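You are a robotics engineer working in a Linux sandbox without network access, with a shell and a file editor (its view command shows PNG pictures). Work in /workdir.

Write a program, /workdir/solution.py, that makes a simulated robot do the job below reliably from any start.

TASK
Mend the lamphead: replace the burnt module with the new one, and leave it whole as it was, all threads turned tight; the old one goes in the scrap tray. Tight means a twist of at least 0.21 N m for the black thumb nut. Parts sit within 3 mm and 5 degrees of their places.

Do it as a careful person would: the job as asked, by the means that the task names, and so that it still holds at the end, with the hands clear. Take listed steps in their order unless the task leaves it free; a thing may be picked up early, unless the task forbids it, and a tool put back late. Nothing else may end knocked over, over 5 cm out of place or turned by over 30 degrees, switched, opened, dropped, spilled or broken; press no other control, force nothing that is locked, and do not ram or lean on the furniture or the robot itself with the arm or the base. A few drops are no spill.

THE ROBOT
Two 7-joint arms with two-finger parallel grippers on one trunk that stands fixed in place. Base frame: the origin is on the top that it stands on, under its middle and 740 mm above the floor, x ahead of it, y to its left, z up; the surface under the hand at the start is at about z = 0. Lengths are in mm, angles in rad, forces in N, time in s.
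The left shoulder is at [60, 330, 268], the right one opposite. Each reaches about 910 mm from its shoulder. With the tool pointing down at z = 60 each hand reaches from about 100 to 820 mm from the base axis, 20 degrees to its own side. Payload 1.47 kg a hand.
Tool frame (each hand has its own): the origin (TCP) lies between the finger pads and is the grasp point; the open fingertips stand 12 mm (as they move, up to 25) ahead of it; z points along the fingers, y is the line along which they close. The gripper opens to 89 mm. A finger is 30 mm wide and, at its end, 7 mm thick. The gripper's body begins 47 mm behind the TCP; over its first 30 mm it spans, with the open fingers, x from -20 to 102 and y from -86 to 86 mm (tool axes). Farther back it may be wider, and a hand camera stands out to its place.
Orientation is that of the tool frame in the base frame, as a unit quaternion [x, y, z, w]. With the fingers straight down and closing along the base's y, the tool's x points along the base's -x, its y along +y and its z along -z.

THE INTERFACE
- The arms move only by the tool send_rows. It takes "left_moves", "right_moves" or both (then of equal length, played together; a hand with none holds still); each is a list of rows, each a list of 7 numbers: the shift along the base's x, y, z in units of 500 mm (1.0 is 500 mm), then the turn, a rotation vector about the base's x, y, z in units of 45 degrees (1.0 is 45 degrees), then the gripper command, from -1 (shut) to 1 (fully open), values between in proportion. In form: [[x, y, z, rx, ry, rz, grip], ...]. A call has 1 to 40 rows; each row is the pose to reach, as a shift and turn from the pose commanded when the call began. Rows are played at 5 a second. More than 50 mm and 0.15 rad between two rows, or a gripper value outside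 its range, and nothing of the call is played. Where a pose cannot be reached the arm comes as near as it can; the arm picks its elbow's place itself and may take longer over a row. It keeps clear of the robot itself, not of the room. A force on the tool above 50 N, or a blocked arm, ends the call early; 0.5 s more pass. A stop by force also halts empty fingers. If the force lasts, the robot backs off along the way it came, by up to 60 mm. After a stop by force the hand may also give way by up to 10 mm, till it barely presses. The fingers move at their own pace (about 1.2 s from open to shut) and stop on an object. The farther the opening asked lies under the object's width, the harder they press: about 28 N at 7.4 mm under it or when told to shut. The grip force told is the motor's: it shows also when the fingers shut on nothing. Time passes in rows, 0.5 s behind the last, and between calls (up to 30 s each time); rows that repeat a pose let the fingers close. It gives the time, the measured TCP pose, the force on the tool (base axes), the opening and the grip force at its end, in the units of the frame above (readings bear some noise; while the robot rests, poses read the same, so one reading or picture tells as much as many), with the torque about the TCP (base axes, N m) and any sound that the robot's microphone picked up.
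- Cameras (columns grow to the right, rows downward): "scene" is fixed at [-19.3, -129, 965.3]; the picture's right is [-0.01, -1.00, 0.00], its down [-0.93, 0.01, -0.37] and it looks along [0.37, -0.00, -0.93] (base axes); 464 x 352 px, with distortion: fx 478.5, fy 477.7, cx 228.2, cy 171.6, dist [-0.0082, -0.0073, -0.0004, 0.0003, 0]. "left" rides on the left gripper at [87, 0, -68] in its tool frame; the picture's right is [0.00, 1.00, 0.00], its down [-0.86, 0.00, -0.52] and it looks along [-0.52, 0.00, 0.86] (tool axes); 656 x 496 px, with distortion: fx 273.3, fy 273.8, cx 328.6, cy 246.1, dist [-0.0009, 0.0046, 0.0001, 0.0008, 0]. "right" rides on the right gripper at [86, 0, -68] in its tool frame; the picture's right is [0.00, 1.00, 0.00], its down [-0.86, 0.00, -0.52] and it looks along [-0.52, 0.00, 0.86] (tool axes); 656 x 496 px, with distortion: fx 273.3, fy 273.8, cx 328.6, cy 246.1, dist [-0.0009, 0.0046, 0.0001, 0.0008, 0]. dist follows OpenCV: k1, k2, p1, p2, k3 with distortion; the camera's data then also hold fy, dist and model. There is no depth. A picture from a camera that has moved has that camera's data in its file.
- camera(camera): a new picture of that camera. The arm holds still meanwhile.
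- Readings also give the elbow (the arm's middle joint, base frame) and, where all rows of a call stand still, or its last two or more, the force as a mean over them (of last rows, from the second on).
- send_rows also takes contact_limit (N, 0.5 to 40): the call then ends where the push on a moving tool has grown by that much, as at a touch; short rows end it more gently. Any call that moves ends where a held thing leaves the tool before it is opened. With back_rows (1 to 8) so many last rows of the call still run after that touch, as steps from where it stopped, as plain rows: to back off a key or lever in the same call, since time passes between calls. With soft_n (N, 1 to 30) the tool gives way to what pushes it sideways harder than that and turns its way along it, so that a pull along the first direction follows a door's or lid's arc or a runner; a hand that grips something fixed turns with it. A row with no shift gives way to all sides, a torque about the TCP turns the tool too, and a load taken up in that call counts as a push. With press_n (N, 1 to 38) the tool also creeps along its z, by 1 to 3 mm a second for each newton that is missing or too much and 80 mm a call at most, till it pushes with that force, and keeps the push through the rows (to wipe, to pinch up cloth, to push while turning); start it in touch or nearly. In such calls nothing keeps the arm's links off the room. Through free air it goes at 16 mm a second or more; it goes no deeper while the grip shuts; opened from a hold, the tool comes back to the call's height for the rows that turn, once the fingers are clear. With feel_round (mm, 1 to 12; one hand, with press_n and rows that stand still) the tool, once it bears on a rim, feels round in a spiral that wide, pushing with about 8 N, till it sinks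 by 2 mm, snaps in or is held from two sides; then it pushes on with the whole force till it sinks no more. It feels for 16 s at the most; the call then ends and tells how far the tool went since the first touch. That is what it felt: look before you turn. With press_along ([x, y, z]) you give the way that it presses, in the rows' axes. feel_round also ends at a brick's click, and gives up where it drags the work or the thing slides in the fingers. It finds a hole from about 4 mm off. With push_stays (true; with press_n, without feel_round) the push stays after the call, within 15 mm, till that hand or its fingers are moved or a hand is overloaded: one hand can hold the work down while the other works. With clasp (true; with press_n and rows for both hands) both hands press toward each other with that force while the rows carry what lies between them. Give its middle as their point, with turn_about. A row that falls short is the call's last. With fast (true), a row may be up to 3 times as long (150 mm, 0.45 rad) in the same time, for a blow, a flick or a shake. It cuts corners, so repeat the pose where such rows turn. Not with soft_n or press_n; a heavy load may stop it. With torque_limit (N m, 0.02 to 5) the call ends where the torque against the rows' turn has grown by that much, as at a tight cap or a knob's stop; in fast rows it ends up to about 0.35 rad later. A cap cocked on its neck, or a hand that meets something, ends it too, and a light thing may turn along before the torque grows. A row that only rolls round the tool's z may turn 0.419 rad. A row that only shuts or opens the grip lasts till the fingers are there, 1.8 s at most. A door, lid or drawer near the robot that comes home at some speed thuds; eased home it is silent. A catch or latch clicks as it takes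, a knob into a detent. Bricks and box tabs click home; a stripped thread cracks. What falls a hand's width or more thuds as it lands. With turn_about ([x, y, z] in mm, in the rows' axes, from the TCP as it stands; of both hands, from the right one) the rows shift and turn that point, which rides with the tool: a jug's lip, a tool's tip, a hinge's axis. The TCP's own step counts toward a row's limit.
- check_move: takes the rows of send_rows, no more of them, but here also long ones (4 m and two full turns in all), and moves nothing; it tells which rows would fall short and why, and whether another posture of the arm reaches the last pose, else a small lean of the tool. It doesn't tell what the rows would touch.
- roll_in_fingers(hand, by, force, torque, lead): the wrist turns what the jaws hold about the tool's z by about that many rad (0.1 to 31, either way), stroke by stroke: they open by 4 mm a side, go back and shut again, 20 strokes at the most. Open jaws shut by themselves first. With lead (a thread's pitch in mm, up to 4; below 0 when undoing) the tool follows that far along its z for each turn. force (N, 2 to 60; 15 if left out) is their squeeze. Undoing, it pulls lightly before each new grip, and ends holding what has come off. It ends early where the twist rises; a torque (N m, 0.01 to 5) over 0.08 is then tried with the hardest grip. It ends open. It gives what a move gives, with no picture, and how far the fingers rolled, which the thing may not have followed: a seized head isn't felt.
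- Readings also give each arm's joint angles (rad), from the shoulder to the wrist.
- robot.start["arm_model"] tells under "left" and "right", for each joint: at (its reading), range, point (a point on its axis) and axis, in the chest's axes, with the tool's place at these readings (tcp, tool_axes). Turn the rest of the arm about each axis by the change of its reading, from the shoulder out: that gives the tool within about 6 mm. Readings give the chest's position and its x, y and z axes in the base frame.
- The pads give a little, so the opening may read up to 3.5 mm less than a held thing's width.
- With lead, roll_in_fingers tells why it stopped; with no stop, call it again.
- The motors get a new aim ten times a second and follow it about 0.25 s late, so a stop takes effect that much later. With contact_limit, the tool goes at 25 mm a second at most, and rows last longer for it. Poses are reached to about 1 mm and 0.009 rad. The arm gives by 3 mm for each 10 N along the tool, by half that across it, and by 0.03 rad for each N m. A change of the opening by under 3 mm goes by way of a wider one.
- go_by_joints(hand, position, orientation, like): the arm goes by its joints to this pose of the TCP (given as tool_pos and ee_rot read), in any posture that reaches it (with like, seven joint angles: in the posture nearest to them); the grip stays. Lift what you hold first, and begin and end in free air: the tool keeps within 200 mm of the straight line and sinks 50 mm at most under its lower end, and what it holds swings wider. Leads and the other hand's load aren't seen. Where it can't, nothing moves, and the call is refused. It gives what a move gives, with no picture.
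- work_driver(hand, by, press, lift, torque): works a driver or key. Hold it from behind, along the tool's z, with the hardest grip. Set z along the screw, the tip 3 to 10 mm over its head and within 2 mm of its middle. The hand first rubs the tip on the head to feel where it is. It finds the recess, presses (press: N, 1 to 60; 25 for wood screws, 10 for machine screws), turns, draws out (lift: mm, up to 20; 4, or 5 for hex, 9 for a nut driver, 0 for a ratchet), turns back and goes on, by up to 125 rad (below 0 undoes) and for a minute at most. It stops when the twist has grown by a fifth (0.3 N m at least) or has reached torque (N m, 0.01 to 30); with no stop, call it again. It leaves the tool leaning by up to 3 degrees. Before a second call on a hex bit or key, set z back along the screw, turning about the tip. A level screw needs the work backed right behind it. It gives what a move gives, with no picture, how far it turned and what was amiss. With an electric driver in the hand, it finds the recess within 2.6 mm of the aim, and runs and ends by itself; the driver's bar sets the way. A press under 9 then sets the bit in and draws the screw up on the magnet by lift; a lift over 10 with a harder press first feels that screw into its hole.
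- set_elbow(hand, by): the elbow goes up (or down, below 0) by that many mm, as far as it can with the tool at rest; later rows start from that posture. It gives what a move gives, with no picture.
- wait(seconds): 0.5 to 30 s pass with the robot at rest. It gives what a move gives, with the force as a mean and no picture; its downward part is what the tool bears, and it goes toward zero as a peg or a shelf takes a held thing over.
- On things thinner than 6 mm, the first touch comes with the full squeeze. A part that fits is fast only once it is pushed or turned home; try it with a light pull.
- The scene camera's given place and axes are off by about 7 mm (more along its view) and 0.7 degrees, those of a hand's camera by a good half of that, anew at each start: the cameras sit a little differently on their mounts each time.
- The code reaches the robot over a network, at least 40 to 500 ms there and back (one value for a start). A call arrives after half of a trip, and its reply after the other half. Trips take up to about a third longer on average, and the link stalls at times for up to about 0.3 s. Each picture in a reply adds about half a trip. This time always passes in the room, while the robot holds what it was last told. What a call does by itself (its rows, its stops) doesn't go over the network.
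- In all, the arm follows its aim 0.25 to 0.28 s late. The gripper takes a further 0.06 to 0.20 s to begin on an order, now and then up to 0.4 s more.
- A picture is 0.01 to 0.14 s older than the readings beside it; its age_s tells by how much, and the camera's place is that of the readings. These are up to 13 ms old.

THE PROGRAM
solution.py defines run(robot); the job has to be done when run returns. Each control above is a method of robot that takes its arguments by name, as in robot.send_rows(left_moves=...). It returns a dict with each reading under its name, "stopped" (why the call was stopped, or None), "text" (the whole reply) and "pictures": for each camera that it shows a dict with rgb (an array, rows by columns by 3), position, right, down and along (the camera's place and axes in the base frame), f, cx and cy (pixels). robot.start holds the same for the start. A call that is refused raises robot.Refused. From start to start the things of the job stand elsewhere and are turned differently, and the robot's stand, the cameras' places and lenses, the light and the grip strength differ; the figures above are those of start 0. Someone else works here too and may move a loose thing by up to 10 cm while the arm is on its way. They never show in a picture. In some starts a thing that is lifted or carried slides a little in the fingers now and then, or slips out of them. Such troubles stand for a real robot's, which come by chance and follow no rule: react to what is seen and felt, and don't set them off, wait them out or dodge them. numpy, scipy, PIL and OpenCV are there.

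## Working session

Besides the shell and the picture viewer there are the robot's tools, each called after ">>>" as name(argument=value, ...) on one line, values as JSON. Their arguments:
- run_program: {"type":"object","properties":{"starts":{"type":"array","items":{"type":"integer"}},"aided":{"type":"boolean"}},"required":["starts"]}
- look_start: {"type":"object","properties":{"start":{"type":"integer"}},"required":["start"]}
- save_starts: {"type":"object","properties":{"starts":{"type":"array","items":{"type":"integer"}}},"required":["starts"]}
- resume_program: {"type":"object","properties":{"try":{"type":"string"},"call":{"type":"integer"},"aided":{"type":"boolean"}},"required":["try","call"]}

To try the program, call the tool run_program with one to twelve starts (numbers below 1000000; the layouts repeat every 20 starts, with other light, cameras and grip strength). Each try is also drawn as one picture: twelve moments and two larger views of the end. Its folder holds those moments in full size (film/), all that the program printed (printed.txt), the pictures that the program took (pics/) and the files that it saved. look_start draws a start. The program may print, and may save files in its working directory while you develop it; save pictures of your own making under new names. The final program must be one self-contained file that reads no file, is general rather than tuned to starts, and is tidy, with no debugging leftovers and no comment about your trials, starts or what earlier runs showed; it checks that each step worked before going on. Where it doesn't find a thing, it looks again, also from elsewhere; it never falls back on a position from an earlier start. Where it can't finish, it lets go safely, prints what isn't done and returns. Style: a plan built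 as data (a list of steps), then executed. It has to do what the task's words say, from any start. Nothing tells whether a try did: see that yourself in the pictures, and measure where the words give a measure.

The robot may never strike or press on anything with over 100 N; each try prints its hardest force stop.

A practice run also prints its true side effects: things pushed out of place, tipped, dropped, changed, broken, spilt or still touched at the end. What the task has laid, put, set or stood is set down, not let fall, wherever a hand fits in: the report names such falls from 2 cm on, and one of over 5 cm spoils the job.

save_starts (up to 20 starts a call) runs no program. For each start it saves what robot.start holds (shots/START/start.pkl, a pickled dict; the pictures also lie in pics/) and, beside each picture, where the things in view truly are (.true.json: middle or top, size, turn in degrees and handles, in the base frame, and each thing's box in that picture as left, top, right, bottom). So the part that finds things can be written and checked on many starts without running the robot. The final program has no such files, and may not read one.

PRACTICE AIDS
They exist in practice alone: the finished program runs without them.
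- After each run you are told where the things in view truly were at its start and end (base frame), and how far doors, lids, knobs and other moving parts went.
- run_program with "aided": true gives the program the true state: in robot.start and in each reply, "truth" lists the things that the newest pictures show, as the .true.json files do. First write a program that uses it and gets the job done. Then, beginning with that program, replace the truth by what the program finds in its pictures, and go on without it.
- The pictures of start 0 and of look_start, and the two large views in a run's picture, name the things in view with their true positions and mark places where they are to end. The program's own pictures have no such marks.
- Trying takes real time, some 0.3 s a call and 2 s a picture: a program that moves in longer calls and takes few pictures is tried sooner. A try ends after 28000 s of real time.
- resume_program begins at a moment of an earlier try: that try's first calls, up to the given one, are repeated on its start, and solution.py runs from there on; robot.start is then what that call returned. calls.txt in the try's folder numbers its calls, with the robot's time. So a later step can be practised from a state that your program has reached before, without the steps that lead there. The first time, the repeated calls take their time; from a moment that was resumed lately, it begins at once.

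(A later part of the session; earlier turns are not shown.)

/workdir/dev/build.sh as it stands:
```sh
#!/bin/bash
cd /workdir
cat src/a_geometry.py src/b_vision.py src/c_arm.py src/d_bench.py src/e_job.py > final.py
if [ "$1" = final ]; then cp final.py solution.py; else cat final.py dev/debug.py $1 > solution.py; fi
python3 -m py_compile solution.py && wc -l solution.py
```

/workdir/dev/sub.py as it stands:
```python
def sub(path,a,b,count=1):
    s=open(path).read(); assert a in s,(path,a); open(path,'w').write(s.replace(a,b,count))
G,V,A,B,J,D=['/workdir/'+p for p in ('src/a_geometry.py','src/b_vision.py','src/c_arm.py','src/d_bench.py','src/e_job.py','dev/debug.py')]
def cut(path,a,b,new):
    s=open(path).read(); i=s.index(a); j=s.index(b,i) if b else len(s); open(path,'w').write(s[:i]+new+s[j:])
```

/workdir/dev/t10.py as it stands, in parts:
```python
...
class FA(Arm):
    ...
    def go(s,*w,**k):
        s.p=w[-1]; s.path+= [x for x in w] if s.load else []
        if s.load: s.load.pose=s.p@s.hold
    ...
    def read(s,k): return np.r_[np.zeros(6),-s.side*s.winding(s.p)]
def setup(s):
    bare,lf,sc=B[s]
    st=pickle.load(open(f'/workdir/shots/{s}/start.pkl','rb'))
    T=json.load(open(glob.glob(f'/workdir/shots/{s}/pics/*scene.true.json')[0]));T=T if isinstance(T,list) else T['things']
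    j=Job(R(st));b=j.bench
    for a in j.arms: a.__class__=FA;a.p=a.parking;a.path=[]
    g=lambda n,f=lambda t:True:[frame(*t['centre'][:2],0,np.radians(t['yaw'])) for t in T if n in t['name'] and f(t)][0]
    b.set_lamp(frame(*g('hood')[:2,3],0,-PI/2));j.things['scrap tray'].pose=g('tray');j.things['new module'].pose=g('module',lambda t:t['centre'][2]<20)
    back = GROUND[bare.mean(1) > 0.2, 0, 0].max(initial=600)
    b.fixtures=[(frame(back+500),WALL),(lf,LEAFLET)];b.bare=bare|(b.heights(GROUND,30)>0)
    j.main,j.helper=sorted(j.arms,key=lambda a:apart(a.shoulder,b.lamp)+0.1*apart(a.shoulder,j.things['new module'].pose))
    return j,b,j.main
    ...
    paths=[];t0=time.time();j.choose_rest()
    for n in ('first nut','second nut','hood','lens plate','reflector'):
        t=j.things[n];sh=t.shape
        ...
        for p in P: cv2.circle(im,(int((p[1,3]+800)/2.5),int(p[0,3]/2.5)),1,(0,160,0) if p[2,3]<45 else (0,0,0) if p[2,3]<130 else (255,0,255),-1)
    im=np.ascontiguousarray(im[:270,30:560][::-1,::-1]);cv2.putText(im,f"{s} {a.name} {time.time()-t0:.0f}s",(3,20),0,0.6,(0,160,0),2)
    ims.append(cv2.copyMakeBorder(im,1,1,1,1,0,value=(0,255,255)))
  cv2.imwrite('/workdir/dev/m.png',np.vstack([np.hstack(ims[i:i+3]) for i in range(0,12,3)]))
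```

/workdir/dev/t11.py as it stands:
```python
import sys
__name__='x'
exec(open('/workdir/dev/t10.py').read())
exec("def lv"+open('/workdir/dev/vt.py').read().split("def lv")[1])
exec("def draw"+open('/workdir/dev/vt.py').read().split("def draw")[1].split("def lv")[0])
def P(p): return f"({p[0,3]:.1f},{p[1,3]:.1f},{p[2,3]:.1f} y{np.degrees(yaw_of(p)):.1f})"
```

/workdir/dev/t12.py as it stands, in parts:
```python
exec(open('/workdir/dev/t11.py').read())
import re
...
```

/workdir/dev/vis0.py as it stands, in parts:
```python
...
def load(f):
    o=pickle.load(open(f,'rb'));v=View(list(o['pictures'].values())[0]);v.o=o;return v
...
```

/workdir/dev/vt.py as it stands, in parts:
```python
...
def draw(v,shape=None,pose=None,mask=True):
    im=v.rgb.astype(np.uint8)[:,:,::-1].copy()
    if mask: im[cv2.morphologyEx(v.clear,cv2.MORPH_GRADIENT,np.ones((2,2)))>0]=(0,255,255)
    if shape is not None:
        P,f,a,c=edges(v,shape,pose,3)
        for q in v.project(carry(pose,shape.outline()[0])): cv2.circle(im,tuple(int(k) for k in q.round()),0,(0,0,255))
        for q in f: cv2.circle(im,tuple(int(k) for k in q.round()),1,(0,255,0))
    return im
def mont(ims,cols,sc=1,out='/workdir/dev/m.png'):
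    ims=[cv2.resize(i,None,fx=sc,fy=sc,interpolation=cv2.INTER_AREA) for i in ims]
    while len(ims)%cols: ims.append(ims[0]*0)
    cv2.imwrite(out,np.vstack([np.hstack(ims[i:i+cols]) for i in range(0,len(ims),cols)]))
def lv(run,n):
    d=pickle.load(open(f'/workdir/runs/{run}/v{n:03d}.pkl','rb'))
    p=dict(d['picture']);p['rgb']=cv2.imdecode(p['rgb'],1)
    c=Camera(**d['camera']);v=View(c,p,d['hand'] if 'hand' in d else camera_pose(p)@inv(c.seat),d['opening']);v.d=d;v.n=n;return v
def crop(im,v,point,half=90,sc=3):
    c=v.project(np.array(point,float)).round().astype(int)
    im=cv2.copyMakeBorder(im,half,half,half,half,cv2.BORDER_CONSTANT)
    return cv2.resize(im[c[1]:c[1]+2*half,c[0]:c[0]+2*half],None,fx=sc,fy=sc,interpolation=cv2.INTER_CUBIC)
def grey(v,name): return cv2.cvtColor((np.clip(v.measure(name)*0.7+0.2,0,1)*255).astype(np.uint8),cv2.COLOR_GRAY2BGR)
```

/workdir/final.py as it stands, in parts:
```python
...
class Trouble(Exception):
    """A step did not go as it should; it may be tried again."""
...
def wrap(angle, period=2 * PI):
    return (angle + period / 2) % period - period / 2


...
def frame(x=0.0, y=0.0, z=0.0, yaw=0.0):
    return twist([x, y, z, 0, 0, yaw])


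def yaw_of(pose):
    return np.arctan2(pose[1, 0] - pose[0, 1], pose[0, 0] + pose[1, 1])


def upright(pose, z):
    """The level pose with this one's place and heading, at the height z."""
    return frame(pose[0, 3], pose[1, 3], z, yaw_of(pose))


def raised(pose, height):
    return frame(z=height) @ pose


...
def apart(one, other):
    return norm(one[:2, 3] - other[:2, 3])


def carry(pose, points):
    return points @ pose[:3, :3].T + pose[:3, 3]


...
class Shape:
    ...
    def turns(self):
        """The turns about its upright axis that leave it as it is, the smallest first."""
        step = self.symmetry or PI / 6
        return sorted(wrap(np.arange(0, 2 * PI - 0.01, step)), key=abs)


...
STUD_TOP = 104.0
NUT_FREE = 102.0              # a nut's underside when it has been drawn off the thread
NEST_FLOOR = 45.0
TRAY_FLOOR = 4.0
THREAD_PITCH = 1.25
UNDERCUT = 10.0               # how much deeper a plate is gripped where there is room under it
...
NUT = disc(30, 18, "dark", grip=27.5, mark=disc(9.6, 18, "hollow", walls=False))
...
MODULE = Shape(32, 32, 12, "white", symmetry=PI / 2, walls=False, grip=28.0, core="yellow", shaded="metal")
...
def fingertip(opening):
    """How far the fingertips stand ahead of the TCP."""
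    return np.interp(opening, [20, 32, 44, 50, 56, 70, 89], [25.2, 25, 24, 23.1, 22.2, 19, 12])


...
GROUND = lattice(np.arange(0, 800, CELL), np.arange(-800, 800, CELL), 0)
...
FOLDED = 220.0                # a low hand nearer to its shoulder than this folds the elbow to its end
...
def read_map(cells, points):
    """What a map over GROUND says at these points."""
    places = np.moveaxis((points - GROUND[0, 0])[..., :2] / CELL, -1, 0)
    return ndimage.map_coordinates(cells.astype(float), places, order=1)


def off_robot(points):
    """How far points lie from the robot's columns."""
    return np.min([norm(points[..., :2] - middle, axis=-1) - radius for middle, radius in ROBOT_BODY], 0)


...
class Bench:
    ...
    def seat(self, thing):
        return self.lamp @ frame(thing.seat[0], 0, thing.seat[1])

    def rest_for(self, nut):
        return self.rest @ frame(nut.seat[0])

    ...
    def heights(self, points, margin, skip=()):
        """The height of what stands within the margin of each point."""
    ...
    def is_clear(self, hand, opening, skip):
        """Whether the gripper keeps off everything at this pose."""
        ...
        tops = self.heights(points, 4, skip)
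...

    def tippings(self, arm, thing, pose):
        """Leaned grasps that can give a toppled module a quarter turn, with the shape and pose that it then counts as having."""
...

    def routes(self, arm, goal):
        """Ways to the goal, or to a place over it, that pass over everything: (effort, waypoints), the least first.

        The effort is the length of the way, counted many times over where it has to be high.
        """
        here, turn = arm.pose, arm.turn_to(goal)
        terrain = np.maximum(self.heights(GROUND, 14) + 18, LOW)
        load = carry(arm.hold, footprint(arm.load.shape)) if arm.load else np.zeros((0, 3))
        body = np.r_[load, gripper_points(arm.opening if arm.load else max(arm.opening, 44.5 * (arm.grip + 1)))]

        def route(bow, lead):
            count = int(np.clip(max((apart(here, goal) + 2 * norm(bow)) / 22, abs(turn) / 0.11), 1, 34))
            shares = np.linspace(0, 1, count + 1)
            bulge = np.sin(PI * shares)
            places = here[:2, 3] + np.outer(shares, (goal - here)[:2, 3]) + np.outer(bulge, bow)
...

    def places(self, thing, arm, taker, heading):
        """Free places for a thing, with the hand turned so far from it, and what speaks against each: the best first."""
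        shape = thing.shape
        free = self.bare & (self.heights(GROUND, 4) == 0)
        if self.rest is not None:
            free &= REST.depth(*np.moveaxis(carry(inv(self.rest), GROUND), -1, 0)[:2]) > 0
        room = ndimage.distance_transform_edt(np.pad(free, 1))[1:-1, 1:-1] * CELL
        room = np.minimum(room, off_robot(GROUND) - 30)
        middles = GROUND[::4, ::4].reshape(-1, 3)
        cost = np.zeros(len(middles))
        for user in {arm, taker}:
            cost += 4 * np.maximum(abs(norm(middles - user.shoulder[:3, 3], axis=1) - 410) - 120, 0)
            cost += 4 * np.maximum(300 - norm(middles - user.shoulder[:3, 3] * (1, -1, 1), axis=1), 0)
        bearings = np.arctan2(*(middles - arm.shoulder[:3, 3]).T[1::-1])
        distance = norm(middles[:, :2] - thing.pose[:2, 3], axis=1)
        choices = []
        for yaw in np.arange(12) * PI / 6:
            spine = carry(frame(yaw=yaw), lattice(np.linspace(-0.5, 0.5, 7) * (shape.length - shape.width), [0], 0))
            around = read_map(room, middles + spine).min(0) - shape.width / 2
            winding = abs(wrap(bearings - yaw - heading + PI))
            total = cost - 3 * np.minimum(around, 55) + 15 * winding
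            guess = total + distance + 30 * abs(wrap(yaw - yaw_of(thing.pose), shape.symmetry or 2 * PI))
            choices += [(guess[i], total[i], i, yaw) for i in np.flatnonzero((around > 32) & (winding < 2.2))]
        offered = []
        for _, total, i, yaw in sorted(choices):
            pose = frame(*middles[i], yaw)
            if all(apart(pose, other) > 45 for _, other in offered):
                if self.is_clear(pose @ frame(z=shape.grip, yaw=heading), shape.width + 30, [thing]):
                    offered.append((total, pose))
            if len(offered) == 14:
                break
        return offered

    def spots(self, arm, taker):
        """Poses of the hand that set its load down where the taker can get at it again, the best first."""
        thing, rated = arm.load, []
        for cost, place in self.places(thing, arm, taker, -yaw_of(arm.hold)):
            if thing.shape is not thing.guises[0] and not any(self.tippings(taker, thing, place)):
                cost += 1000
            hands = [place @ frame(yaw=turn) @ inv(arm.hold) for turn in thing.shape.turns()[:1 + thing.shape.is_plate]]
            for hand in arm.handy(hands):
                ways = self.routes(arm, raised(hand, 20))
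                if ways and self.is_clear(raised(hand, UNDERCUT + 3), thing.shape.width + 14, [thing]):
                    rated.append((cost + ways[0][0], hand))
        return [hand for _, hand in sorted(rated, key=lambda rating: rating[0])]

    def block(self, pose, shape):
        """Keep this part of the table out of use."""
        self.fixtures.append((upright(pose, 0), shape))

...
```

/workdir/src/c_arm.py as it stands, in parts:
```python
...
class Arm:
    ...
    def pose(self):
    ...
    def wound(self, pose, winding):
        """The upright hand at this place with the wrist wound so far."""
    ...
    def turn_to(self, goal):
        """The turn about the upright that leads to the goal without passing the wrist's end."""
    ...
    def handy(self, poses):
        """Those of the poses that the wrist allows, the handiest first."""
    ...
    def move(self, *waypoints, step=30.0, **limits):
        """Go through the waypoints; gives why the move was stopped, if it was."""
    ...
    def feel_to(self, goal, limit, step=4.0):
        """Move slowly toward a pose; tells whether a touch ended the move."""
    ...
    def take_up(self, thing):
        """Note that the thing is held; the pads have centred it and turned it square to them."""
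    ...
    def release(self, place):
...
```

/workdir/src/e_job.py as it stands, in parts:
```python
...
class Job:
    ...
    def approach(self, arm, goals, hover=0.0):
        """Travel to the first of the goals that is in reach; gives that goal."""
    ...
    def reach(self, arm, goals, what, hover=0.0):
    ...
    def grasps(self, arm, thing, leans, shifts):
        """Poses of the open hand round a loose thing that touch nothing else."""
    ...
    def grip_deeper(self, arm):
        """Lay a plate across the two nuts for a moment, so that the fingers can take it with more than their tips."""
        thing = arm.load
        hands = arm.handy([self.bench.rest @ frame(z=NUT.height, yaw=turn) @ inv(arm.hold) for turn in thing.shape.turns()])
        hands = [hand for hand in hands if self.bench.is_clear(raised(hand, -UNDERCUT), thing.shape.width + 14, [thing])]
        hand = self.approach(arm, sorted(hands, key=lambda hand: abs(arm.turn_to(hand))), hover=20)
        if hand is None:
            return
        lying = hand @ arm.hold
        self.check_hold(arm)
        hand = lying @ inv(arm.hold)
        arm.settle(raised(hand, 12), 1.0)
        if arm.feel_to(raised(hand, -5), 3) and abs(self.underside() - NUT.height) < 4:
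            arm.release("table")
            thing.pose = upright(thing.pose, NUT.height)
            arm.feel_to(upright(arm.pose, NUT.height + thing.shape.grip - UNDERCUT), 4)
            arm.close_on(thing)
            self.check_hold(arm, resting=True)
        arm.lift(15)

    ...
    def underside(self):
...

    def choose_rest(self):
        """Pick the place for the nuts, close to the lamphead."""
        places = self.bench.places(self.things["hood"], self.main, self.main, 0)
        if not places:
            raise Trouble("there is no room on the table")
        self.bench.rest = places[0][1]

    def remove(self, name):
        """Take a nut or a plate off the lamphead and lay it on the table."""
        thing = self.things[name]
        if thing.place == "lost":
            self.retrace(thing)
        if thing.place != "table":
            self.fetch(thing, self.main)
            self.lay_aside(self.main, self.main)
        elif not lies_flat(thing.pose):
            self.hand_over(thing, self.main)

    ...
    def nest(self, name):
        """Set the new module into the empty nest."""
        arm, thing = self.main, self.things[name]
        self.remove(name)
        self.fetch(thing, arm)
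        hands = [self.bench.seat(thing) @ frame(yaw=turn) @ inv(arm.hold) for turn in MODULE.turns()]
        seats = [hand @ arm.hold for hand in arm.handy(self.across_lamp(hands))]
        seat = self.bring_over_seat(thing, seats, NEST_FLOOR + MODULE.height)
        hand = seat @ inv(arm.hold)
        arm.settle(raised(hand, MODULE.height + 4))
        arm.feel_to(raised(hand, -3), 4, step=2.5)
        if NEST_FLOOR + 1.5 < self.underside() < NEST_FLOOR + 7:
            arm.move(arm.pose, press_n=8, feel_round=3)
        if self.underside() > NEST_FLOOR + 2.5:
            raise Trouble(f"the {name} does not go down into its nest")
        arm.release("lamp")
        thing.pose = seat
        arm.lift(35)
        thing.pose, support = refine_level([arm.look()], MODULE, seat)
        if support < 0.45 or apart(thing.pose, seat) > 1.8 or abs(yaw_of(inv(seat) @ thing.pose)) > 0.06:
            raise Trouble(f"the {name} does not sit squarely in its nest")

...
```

```bash
cd /workdir; nproc; cat > dev/t13.py <<'EOF'
import sys
__name__='x'
exec(open('/workdir/dev/t10.py').read())
from multiprocessing import Pool
import __main__
def one(s):
    j,b,a=setup(s)
    paths=[];t0=time.time();j.choose_rest();t1=time.time()
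    for n in ('first nut','second nut','hood','lens plate','reflector'):
        t=j.things[n];sh=t.shape
        h=a.handy([t.pose@frame(z=sh.grip-UNDERCUT*sh.is_plate,yaw=k) for k in sh.turns()])[0]
        a.p=h;a.take_up(t);a.go(raised(h,112-t.pose[2,3]));a.path=[]
        if sh is NUT:
            hands = a.handy([b.rest_for(t) @ frame(yaw=turn) @ inv(a.hold) for turn in NUT.turns()])
            hands = [hand for hand in hands if b.is_clear(hand, NUT.width + 24, [t])][:4]
        else: hands=b.spots(a,a)
        sp=j.reach(a,hands,'x',20)@a.hold
        t.pose=sp;t.place='table';a.load=None
    t2=time.time()
    j.things['new module'].place='lamp';j.things['new module'].seat=(-44,45);j.things['new module'].pose=b.seat(j.things['new module'])
    txt=f"{s:2d} {a.name:5s} rest({b.rest[0,3]:.0f},{b.rest[1,3]:.0f}) t{t1-t0:.0f}+{t2-t1:.0f}"
    laid=[(b.things[n].pose,b.things[n].shape) for n in ('reflector','lens plate','hood')]
    H=b.heights(GROUND,0)
    for n in ('reflector','lens plate','hood'):
        t=j.things[n]
        a.p=a.wound(raised(b.rest,180),0)
        g=next(j.grasps(a,t,(0,),((0,0),)));a.p=g;a.take_up(t);a.go(raised(g,12));a.path=[]
        hands = a.handy([b.rest @ frame(z=NUT.height, yaw=turn) @ inv(a.hold) for turn in t.shape.turns()])
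        hands = [hand for hand in hands if b.is_clear(raised(hand, -UNDERCUT), t.shape.width + 14, [t])]
        hand = j.approach(a, sorted(hands, key=lambda hand: abs(a.turn_to(hand))), hover=20)
        if hand is None: txt+=" none"
        else:
            P=[p@a.hold for p in a.path];paths.append(P)
            txt+=f" | z{max(p[2,3] for p in P):4.0f} d{apart(g,hand):4.0f}"
        t.place='lamp';t.pose=b.seat(t);a.load=None
    im=np.full(H.shape+(3,),230,np.uint8);im[~b.bare|(off_robot(GROUND)<0)]=80;im[H>0]=(160,120,60);im[H>28]=(60,60,160)
    im=cv2.resize(im,None,fx=2,fy=2,interpolation=0)
    for P in paths:
        for p in P: cv2.circle(im,(int((p[1,3]+800)/2.5),int(p[0,3]/2.5)),1,(0,160,0) if p[2,3]<55 else (255,0,255),-1)
    im=np.ascontiguousarray(im[:270,30:560][::-1,::-1]);cv2.putText(im,f"{s} {a.name}",(3,20),0,0.6,(0,160,0),2)
    return txt,cv2.copyMakeBorder(im,1,1,1,1,0,value=(0,255,255))
import os
for s in B:
    if os.fork()==0:
        pickle.dump(one(s),open(f'/tmp/t13_{s}.pkl','wb'));os._exit(0)
    if list(B).index(s)%4==3:
        for _ in range(4): os.wait()
try:
    while True: os.wait()
except ChildProcessError: pass
R_=[pickle.load(open(f'/tmp/t13_{s}.pkl','rb')) for s in B]
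for t,_ in R_: print(t)
ims=[i for _,i in R_]
while len(ims)%3: ims.append(ims[0]*0)
cv2.imwrite('/workdir/dev/m.png',np.vstack([np.hstack(ims[i:i+3]) for i in range(0,len(ims),3)]))
EOF
OMP_NUM_THREADS=1 OPENBLAS_NUM_THREADS=1 python3 dev/t13.py
```

```text
2
 0 right rest(420,-140) t0+10 | z  49 d 379 | z  38 d 321 | z 122 d 253
 1 right rest(320,-460) t0+12 | z 288 d 691 | z 161 d 646 | z  38 d 184
 2 left  rest(380,260) t0+10 | z 122 d 386 | z  38 d 228 | z  38 d 242
 3 left  rest(180,40) t0+11 | z 121 d 269 | z  88 d 494 | z 122 d 300
 4 right rest(420,-140) t0+9 | z  48 d 233 | z  38 d 286 | z 122 d 272
 5 right rest(320,-260) t0+9 | z  76 d 402 | z  38 d 335 | z  38 d 241
 6 right rest(380,-160) t0+10 | z  38 d 380 | z  80 d 297 | z  38 d 263
 7 right rest(320,-120) t0+10 | z  38 d 365 | z  38 d 449 | z  38 d 263
 8 right rest(340,-260) t0+10 | z  76 d 386 | z  38 d 291 | z  38 d 253
 9 right rest(180,-60) t0+10 | z  38 d 171 | z 129 d 487 | z 122 d 465
13 right rest(420,-140) t0+10 | z  38 d 286 | z  38 d 247 | z 122 d 272
14 right rest(380,-140) t0+9 | z  38 d 443 | z  88 d 284 | z  38 d 320
```

View /workdir/dev/m.png

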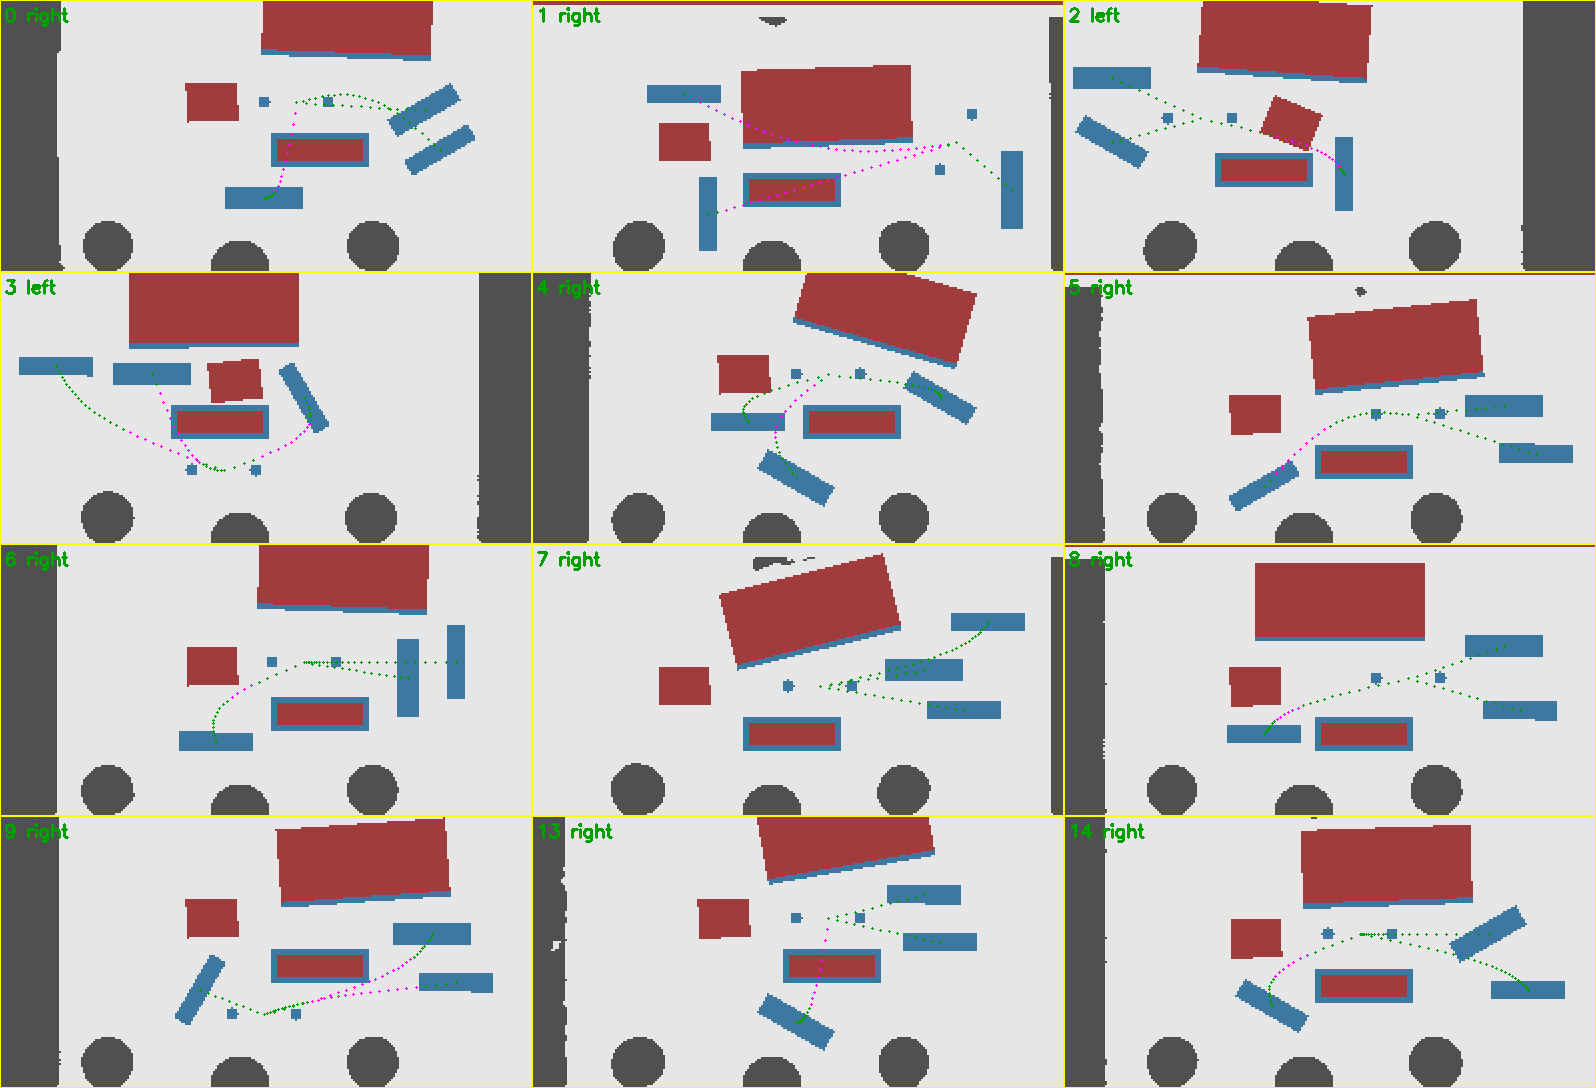

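```bash
cd /workdir; cp -r src dev/src_022; cat > /tmp/e2.py <<'EOF'
exec(open('/workdir/dev/sub.py').read())
sub(B,'''    def routes(self, arm, goal):
        """Ways to the goal, or to a place over it, that pass over everything: (effort, waypoints), the least first.

        The effort is the length of the way, counted many times over where it has to be high.
        """
        here, turn = arm.pose, arm.turn_to(goal)
''','''    def routes(self, arm, goal, start=None):
        """Ways to the goal, or to a place over it, that pass over everything: (effort, waypoints), the least first.

        The effort is the length of the way, counted many times over where it has to be high.
        """
        here, turn = (arm.pose, arm.turn_to(goal)) if start is None else (start, arm.turn_to(goal) - arm.turn_to(start))
''')
sub(B,'''        distance = norm(middles[:, :2] - thing.pose[:2, 3], axis=1)
        choices = []
''','''        home = self.rest if shape.is_plate and self.rest is not None else thing.pose
        if home is self.rest:
            terrain = np.maximum(self.heights(GROUND, 45, [thing]), 100 * (norm(GROUND - arm.shoulder[:3, 3], axis=-1) < FOLDED))
            ways = middles + np.linspace(0, 1, 24)[:, None, None] * (home[:3, 3] - middles)
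            cost += 4 * np.maximum(read_map(terrain, ways).max(0) - NUT.height, 0)
        cost += norm(middles[:, :2] - home[:2, 3], axis=1) / 2
        choices = []
''')
sub(B,'''            total = cost - 3 * np.minimum(around, 55) + 15 * winding
            guess = total + distance + 30 * abs(wrap(yaw - yaw_of(thing.pose), shape.symmetry or 2 * PI))
            choices += [(guess[i], total[i], i, yaw) for i in np.flatnonzero((around > 32) & (winding < 2.2))]
        offered = []
        for _, total, i, yaw in sorted(choices):
''','''            total = cost - 3 * np.minimum(around, 55) + 15 * winding + 30 * abs(wrap(yaw - yaw_of(home), shape.symmetry or 2 * PI))
            choices += [(total[i], i, yaw) for i in np.flatnonzero((around > 32) & (winding < 2.2))]
        offered = []
        for total, i, yaw in sorted(choices):
''')
cut(B,'    def spots(self, arm, taker):','    def block(self','''    def over_rest(self, arm):
        """Poses of the hand that lay its plate across the two nuts, the nearest first."""
        thing = arm.load
        hands = arm.handy([self.rest @ frame(z=NUT.height, yaw=turn) @ inv(arm.hold) for turn in thing.shape.turns()])
        hands = [hand for hand in hands if self.is_clear(raised(hand, -UNDERCUT), thing.shape.width + 14, [thing])]
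        return sorted(hands, key=lambda hand: abs(arm.turn_to(hand)))

    def spots(self, arm, taker):
        """Poses of the hand that set its load down where the taker can get at it again, the best first.

        From the table a plate is held by the fingertips only, so its way on to the rest counts most.
        """
        thing, rated = arm.load, []
        rests = self.over_rest(arm) if thing.shape.is_plate and arm is taker else []
        for cost, place in self.places(thing, arm, taker, -yaw_of(arm.hold)):
            if thing.shape is not thing.guises[0] and not any(self.tippings(taker, thing, place)):
                cost += 1000
            hands = [place @ frame(yaw=turn) @ inv(arm.hold) for turn in thing.shape.turns()[:1 + thing.shape.is_plate]]
            for hand in arm.handy(hands):
                ways = self.routes(arm, raised(hand, 20))
                if ways and self.is_clear(raised(hand, UNDERCUT + 3), thing.shape.width + 14, [thing]):
                    effort = ways[0][0]
                    if rests:
                        rest = min(rests, key=lambda rest: abs(arm.turn_to(rest) - arm.turn_to(hand)))
                        onward = self.routes(arm, raised(rest, 20), raised(hand, 12))
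                        effort = effort / 4 + (2 * onward[0][0] if onward else 5000)
                    rated.append((cost + effort, hand))
        return [hand for _, hand in sorted(rated, key=lambda rating: rating[0])]

''')
sub(J,'''        thing = arm.load
        hands = arm.handy([self.bench.rest @ frame(z=NUT.height, yaw=turn) @ inv(arm.hold) for turn in thing.shape.turns()])
        hands = [hand for hand in hands if self.bench.is_clear(raised(hand, -UNDERCUT), thing.shape.width + 14, [thing])]
        hand = self.approach(arm, sorted(hands, key=lambda hand: abs(arm.turn_to(hand))), hover=20)
''','''        thing = arm.load
        hand = self.approach(arm, self.bench.over_rest(arm), hover=20)
''')
cut(J,'    def choose_rest(self):','    def remove(self, name):','''    def choose_rest(self):
        """Pick the place for the nuts: close to the lamphead, and with room for the plates in easy reach of it."""
        bench, hood, rated = self.bench, self.things["hood"], []
        for cost, rest in bench.places(hood, self.main, self.main, 0, count=30):
            bench.rest = rest
            costs = [cost for cost, _ in bench.places(hood, self.main, self.main, 0, count=20)]
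            rated.append((cost + 3 * np.mean(costs or [1000]), rest))
        if not rated:
            raise Trouble("there is no room on the table")
        bench.rest = min(rated, key=lambda rating: rating[0])[1]

''')
sub(B,'def places(self, thing, arm, taker, heading):','def places(self, thing, arm, taker, heading, count=14):')
sub(B,'if len(offered) == 14:','if len(offered) == count:')
EOF
python3 /tmp/e2.py; dev/build.sh; OMP_NUM_THREADS=1 OPENBLAS_NUM_THREADS=1 python3 dev/t13.py
```

```text
1574 solution.py
 0 right rest(340,-420) t7+22 | z  38 d 256 | z  38 d 243 | z  38 d 120
 1 right rest(100,-580) t8+19 | z  38 d 102 | z  38 d 310 | z  38 d 190
 2 left  rest(300,500) t7+20 | z  38 d 190 | z  38 d 156 | z  38 d 120
 3 left  rest(360,240) t7+22 | z  38 d 354 | z  38 d 247 | z  38 d 140
 4 right rest(400,-540) t6+17 | z  38 d 172 | z  38 d 241 | z  38 d 126
 5 right rest(220,-580) t6+18 | z  38 d 165 | z  38 d 126 | z  38 d 120
 6 right rest(340,-400) t6+20 | z  38 d 243 | z  38 d 209 | z  38 d 120
 7 right rest(360,-300) t6+18 | z  38 d 224 | z  38 d 224 | z  38 d 190
 8 right rest(360,-360) t7+16 | z  38 d 261 | z  38 d 244 | z  38 d 152
 9 right rest(340,-420) t7+18 | z  38 d 286 | z  38 d 241 | z  38 d 126
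13 right rest(320,-460) t7+17 | z  48 d 260 | z  38 d 184 | z  38 d 120
14 right rest(320,-460) t7+16 | z  38 d 241 | z  38 d 241 | z  38 d 144
```

View /workdir/dev/m.png

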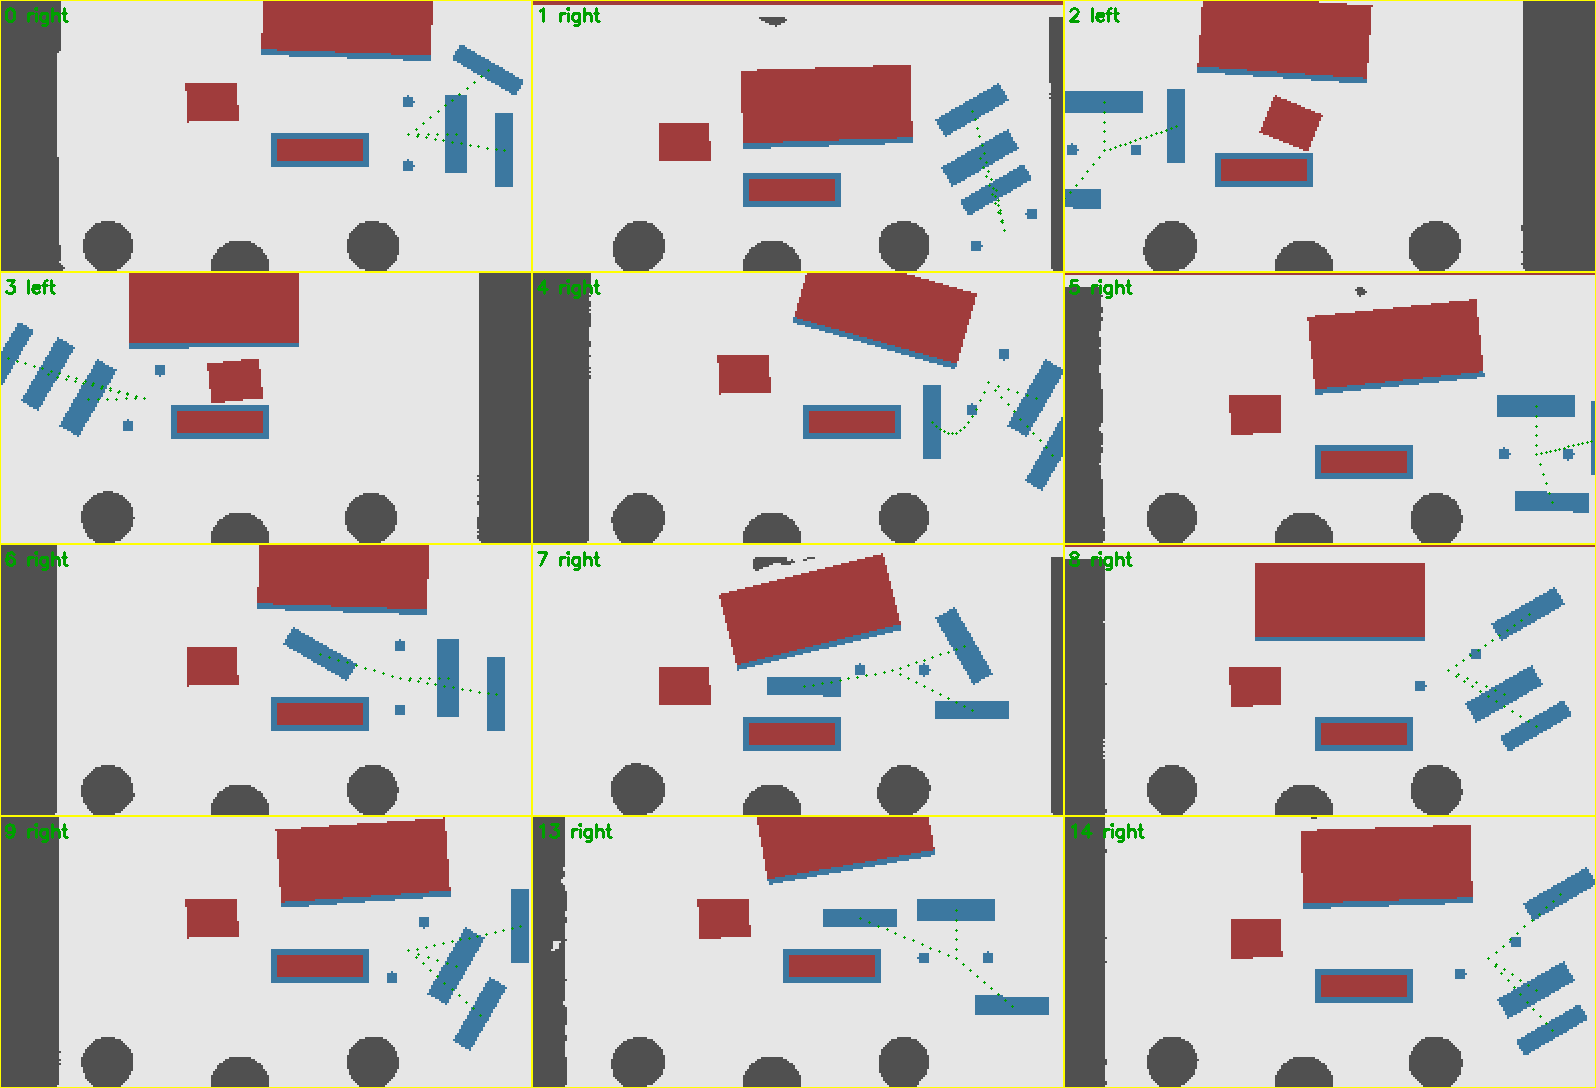

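```bash
cd /workdir; cat > /tmp/e3.py <<'EOF'
exec(open('/workdir/dev/sub.py').read())
cut(B,'        home = self.rest if shape.is_plate','        choices = []','''        home = self.rest if shape.is_plate and self.rest is not None else thing.pose
        cost += norm(middles[:, :2] - home[:2, 3], axis=1) / 2
        if home is self.rest:
            folded = norm(GROUND - arm.shoulder[:3, 3], axis=-1) < FOLDED
            terrain = np.maximum(self.heights(GROUND, 45, [thing, *self.nuts]), 100 * folded)
            ways = middles + np.linspace(0, 1, 24)[:, None, None] * (home[:3, 3] - middles)
            cost += 35 * np.sqrt(read_map(terrain, ways).max(0))
''')
sub(B,'total = cost - 3 * np.minimum(around, 55) + 15','total = cost - 5 * np.minimum(around, 60) + 15')
sub(J,'rated.append((cost + 3 * np.mean(costs or [1000]), rest))','rated.append((cost + apart(rest, bench.lamp) + 3 * np.mean(costs or [1000]), rest))')
sub(B,"effort = effort / 4 + (2 * onward[0][0] if onward else 5000)","effort = effort / 4 + (1.5 * onward[0][0] if onward else 5000)")
EOF
python3 /tmp/e3.py; dev/build.sh; python3 - <<'EOF'
s=open('/workdir/dev/t13.py').read()
s=s.replace("        t.place='lamp';t.pose=b.seat(t);a.load=None","""        if hand is not None:
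            a.path=[];seats=[b.seat(t)@frame(yaw=k) for k in t.shape.turns()]
            j.reach(a,[upright(q,STUD_TOP)@inv(a.hold) for q in seats if a.handy([q@inv(a.hold)])],'x',12)
            P=[p@a.hold for p in a.path];txt+=f" up{max(p[2,3] for p in P):4.0f}"
        t.place='lamp';t.pose=b.seat(t);a.load=None""")
s=s.replace("im[:270,30:560]","im[:270,:]")
open('/workdir/dev/t13.py','w').write(s)
EOF
OMP_NUM_THREADS=1 OPENBLAS_NUM_THREADS=1 python3 dev/t13.py
```

```text
1575 solution.py
 0 right rest(340,-420) t6+21 | z  38 d 256 up 122 | z  38 d 263 up 122 | z  38 d 152 up 122
 1 right rest(120,-560) t8+18 | z  38 d 122 up 148 | z  38 d 326 up 149 | z  38 d 190 up 150
 2 left  rest(360,320) t6+21 | z  38 d 256 up 122 | z  38 d 215 up 122 | z  38 d 141 up 122
 3 left  rest(340,260) t7+19 | z  38 d 297 up 122 | z  38 d 261 up 122 | z  38 d 141 up 122
 4 right rest(320,-480) t6+17 | z  38 d 220 up 122 | z  38 d 213 up 122 | z  38 d 184 up 122
 5 right rest(280,-520) t6+17 | z  38 d 197 up 122 | z  38 d 215 up 122 | z  38 d 140 up 122
 6 right rest(320,-420) t6+19 | z  38 d 263 up 122 | z  38 d 234 up 122 | z  38 d 140 up 122
 7 right rest(320,-360) t6+19 | z  38 d 251 up 122 | z  38 d 240 up 122 | z  38 d 134 up 122
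 8 right rest(340,-280) t6+18 | z  38 d 342 up 122 | z  38 d 256 up 122 | z  38 d 220 up 122
 9 right rest(320,-440) t6+19 | z  38 d 253 up 122 | z  38 d 269 up 122 | z  38 d 160 up 122
13 right rest(380,-360) t6+19 | z  38 d 251 up 122 | z  38 d 228 up 122 | z  38 d 141 up 122
14 right rest(320,-420) t6+18 | z  38 d 251 up 122 | z  38 d 198 up 122 | z  38 d 134 up 122
```

View /workdir/dev/m.png

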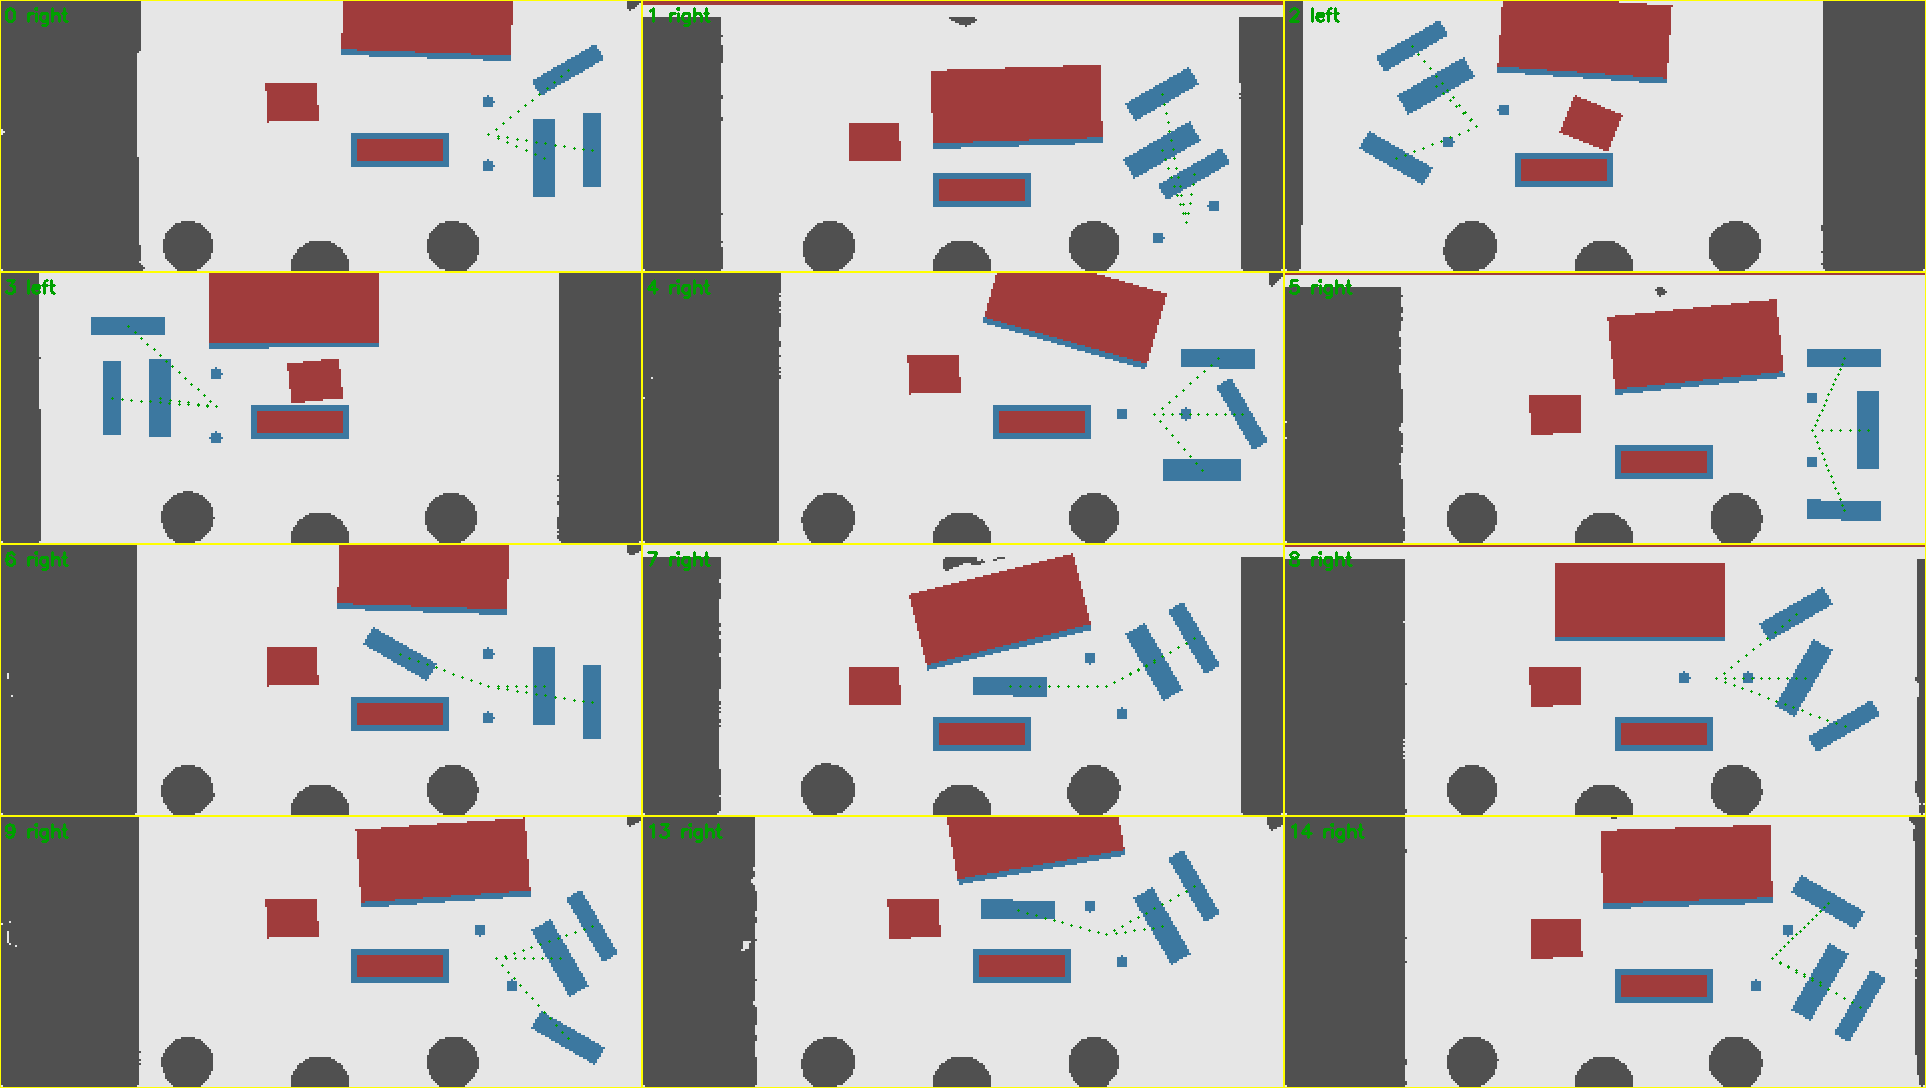

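```bash
cd /workdir; cat > /tmp/e4.py <<'EOF'
exec(open('/workdir/dev/sub.py').read())
cut(J,'        for cost, rest in bench.places(hood, self.main','        if not rated:','''        for cost, rest in bench.places(hood, self.main, self.main, 0, count=30):
            bench.rest = rest
            if all(apart(bench.rest_for(nut), self.main.shoulder) > FOLDED + 15 for nut in bench.nuts):
                costs = [cost for cost, _ in bench.places(hood, self.main, self.main, 0, count=20)]
                rated.append((cost + apart(rest, bench.lamp) + 3 * np.mean(costs or [1000]), rest))
''')
sub(J,'''        bench, hood, rated = self.bench, self.things["hood"], []
''','''        bench, hood, rated = self.bench, self.things["hood"], []
        bench.rest = None
''')
sub(G,'NEST_FLOOR = 45.0\n','NEST_FLOOR = 45.0\nNEST_RIM = 49.0\n')
cut(J,'        arm.feel_to(raised(hand, -3), 4, step=2.5)','        arm.release("lamp")','''        on_fingertips = NEST_RIM + fingertip(MODULE.width)

        def is_down(slack):
            return self.underside() < NEST_FLOOR + slack or arm.pose[2, 3] < on_fingertips + 0.7

        arm.feel_to(raised(hand, on_fingertips - 3.5 - hand[2, 3]), 4, step=2.5)
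        if not is_down(1.5) and self.underside() < NEST_RIM + 3:
            arm.move(arm.pose, press_n=8, feel_round=3)
        if not is_down(2.5):
            raise Trouble(f"the {name} does not go down into its nest")
''')
EOF
python3 /tmp/e4.py; dev/build.sh; OMP_NUM_THREADS=1 OPENBLAS_NUM_THREADS=1 python3 dev/t13.py; for r in runs/018_* runs/022_*; do awk '/===== set the new module in/{f=1} /===== put the reflector/{f=0} f' $r/log.txt | grep "check_hold\|force on the tool changed\|sank" | grep -v "^\S* check_hold.*hold(.*XX" | tail -3 | sed -E 's/.*(hold\([^ ]*).*/\1/; s/.*@(\([^ ]*).*/\1/' | tr '\n' ' '; echo; done
```

```text
1583 solution.py
 0 right rest(300,-500) t6+18 | z  38 d 200 up 122 | z  38 d 128 up 122 | z  38 d 120 up 122
 1 right rest(140,-620) t7+18 | z  38 d 349 up 123 | z  38 d 340 up 132 | z  38 d 200 up 125
 2 left  rest(360,320) t6+19 | z  38 d 256 up 122 | z  38 d 215 up 122 | z  38 d 141 up 122
 3 left  rest(360,320) t6+19 | z  38 d 244 up 122 | z  38 d 242 up 122 | z  38 d 144 up 122
 4 right rest(320,-480) t6+18 | z  38 d 220 up 122 | z  38 d 213 up 122 | z  38 d 184 up 122
 5 right rest(280,-520) t5+18 | z  38 d 197 up 122 | z  38 d 215 up 122 | z  38 d 140 up 122
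 6 right rest(300,-500) t5+18 | z  38 d 228 up 122 | z  38 d 128 up 122 | z  38 d 120 up 122
 7 right rest(360,-260) t6+18 | z  38 d 316 up 122 | z  38 d 261 up 122 | z  38 d 204 up 122
 8 right rest(340,-280) t6+18 | z  38 d 342 up 122 | z  38 d 256 up 122 | z  38 d 220 up 122
 9 right rest(320,-440) t6+18 | z  38 d 253 up 122 | z  38 d 269 up 122 | z  38 d 160 up 122
13 right rest(380,-360) t5+19 | z  38 d 251 up 122 | z  38 d 228 up 122 | z  38 d 141 up 122
14 right rest(380,-480) t5+17 | z  38 d 261 up 122 | z  38 d 184 up 122 | z  38 d 134 up 122
hold(0.4,-0.0,-28.7 hold(0.4,0.0,-29.1 (199.8,-93.5,73.9 
hold(0.3,-0.0,-27.8 hold(0.2,0.0,-28.2 (249.7,-143.8,73.9 
hold(0.1,-0.0,-27.7 hold(0.0,-0.0,-28.0 (250.0,-143.2,74.0 
hold(0.3,0.0,-27.1 hold(0.3,0.0,-27.1 (300.4,-193.1,73.8 
hold(1.7,-0.0,-28.5 hold(1.7,0.0,-28.8 (250.3,-191.8,73.7 
hold(-0.6,0.0,-27.9 hold(-0.6,-0.0,-28.1 (300.3,-194.1,73.9 
hold(-0.7,0.0,-28.6 hold(-0.7,0.0,-28.8 (250.1,-44.9,73.9 
hold(0.4,0.0,-27.5 hold(0.4,0.0,-27.6 (299.7,-295.3,73.9 
hold(0.5,-0.0,-28.5 hold(0.4,0.0,-28.8 (200.2,-93.2,73.9 
hold(-0.4,0.0,-28.5 hold(-0.4,-0.0,-29.1 (299.8,-244.7,74.0 
hold(-0.6,-0.0,-27.8 (300.7,-244.5,74.9 (299.7,-244.0,74.1 
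hold(-0.4,0.0,-27.6 hold(-0.4,-0.0,-28.3 (249.8,56.4,73.6 
hold(-0.7,0.0,-28.2 hold(-0.7,-0.0,-28.8 (300.4,6.7,74.2 
hold(0.0,-0.0,-28.7 (200.7,-193.8,75.5 (199.7,-193.6,73.9 
hold(-1.3,0.0,-27.2 hold(-1.3,-0.0,-27.7 (250.3,-243.1,74.2 
hold(-0.7,0.0,-27.8 hold(-0.7,-0.0,-28.0 (199.8,-94.3,73.7 
hold(-0.4,-0.0,-27.6 hold(-0.4,-0.0,-27.9 (200.0,-193.9,73.9 
hold(0.4,0.0,-28.6 hold(0.4,-0.0,-28.8 (299.6,-243.6,75.1 
hold(-0.7,-0.0,-28.0 hold(-0.7,0.0,-28.1 (300.1,-144.5,74.0 
hold(-0.1,-0.0,-28.6 hold(-0.1,-0.0,-28.7 (300.3,-294.4,75.3 
```

```bash
cd /workdir; cat > /tmp/v1.py <<'EOF'
exec(open('/workdir/dev/t11.py').read())
ims=[]
for run,n in (('022_start22',35),('022_start22',39),('022_start25',37)):
    v=lv(run,n);pose=v.hand@v.d['hold'];c=carry(pose,np.array([0,0,12.]))
    sh=replace(MODULE,tone='metal')
    ims+=[crop(draw(v,sh,pose),v,c,80,3),crop(grey(v,'metal'),v,c,80,3),crop(grey(v,'white'),v,c,80,3),crop(grey(v,'odd'),v,c,80,3)]
mont(ims,4)
EOF
python3 /tmp/v1.py
```

```text
(no output)
```

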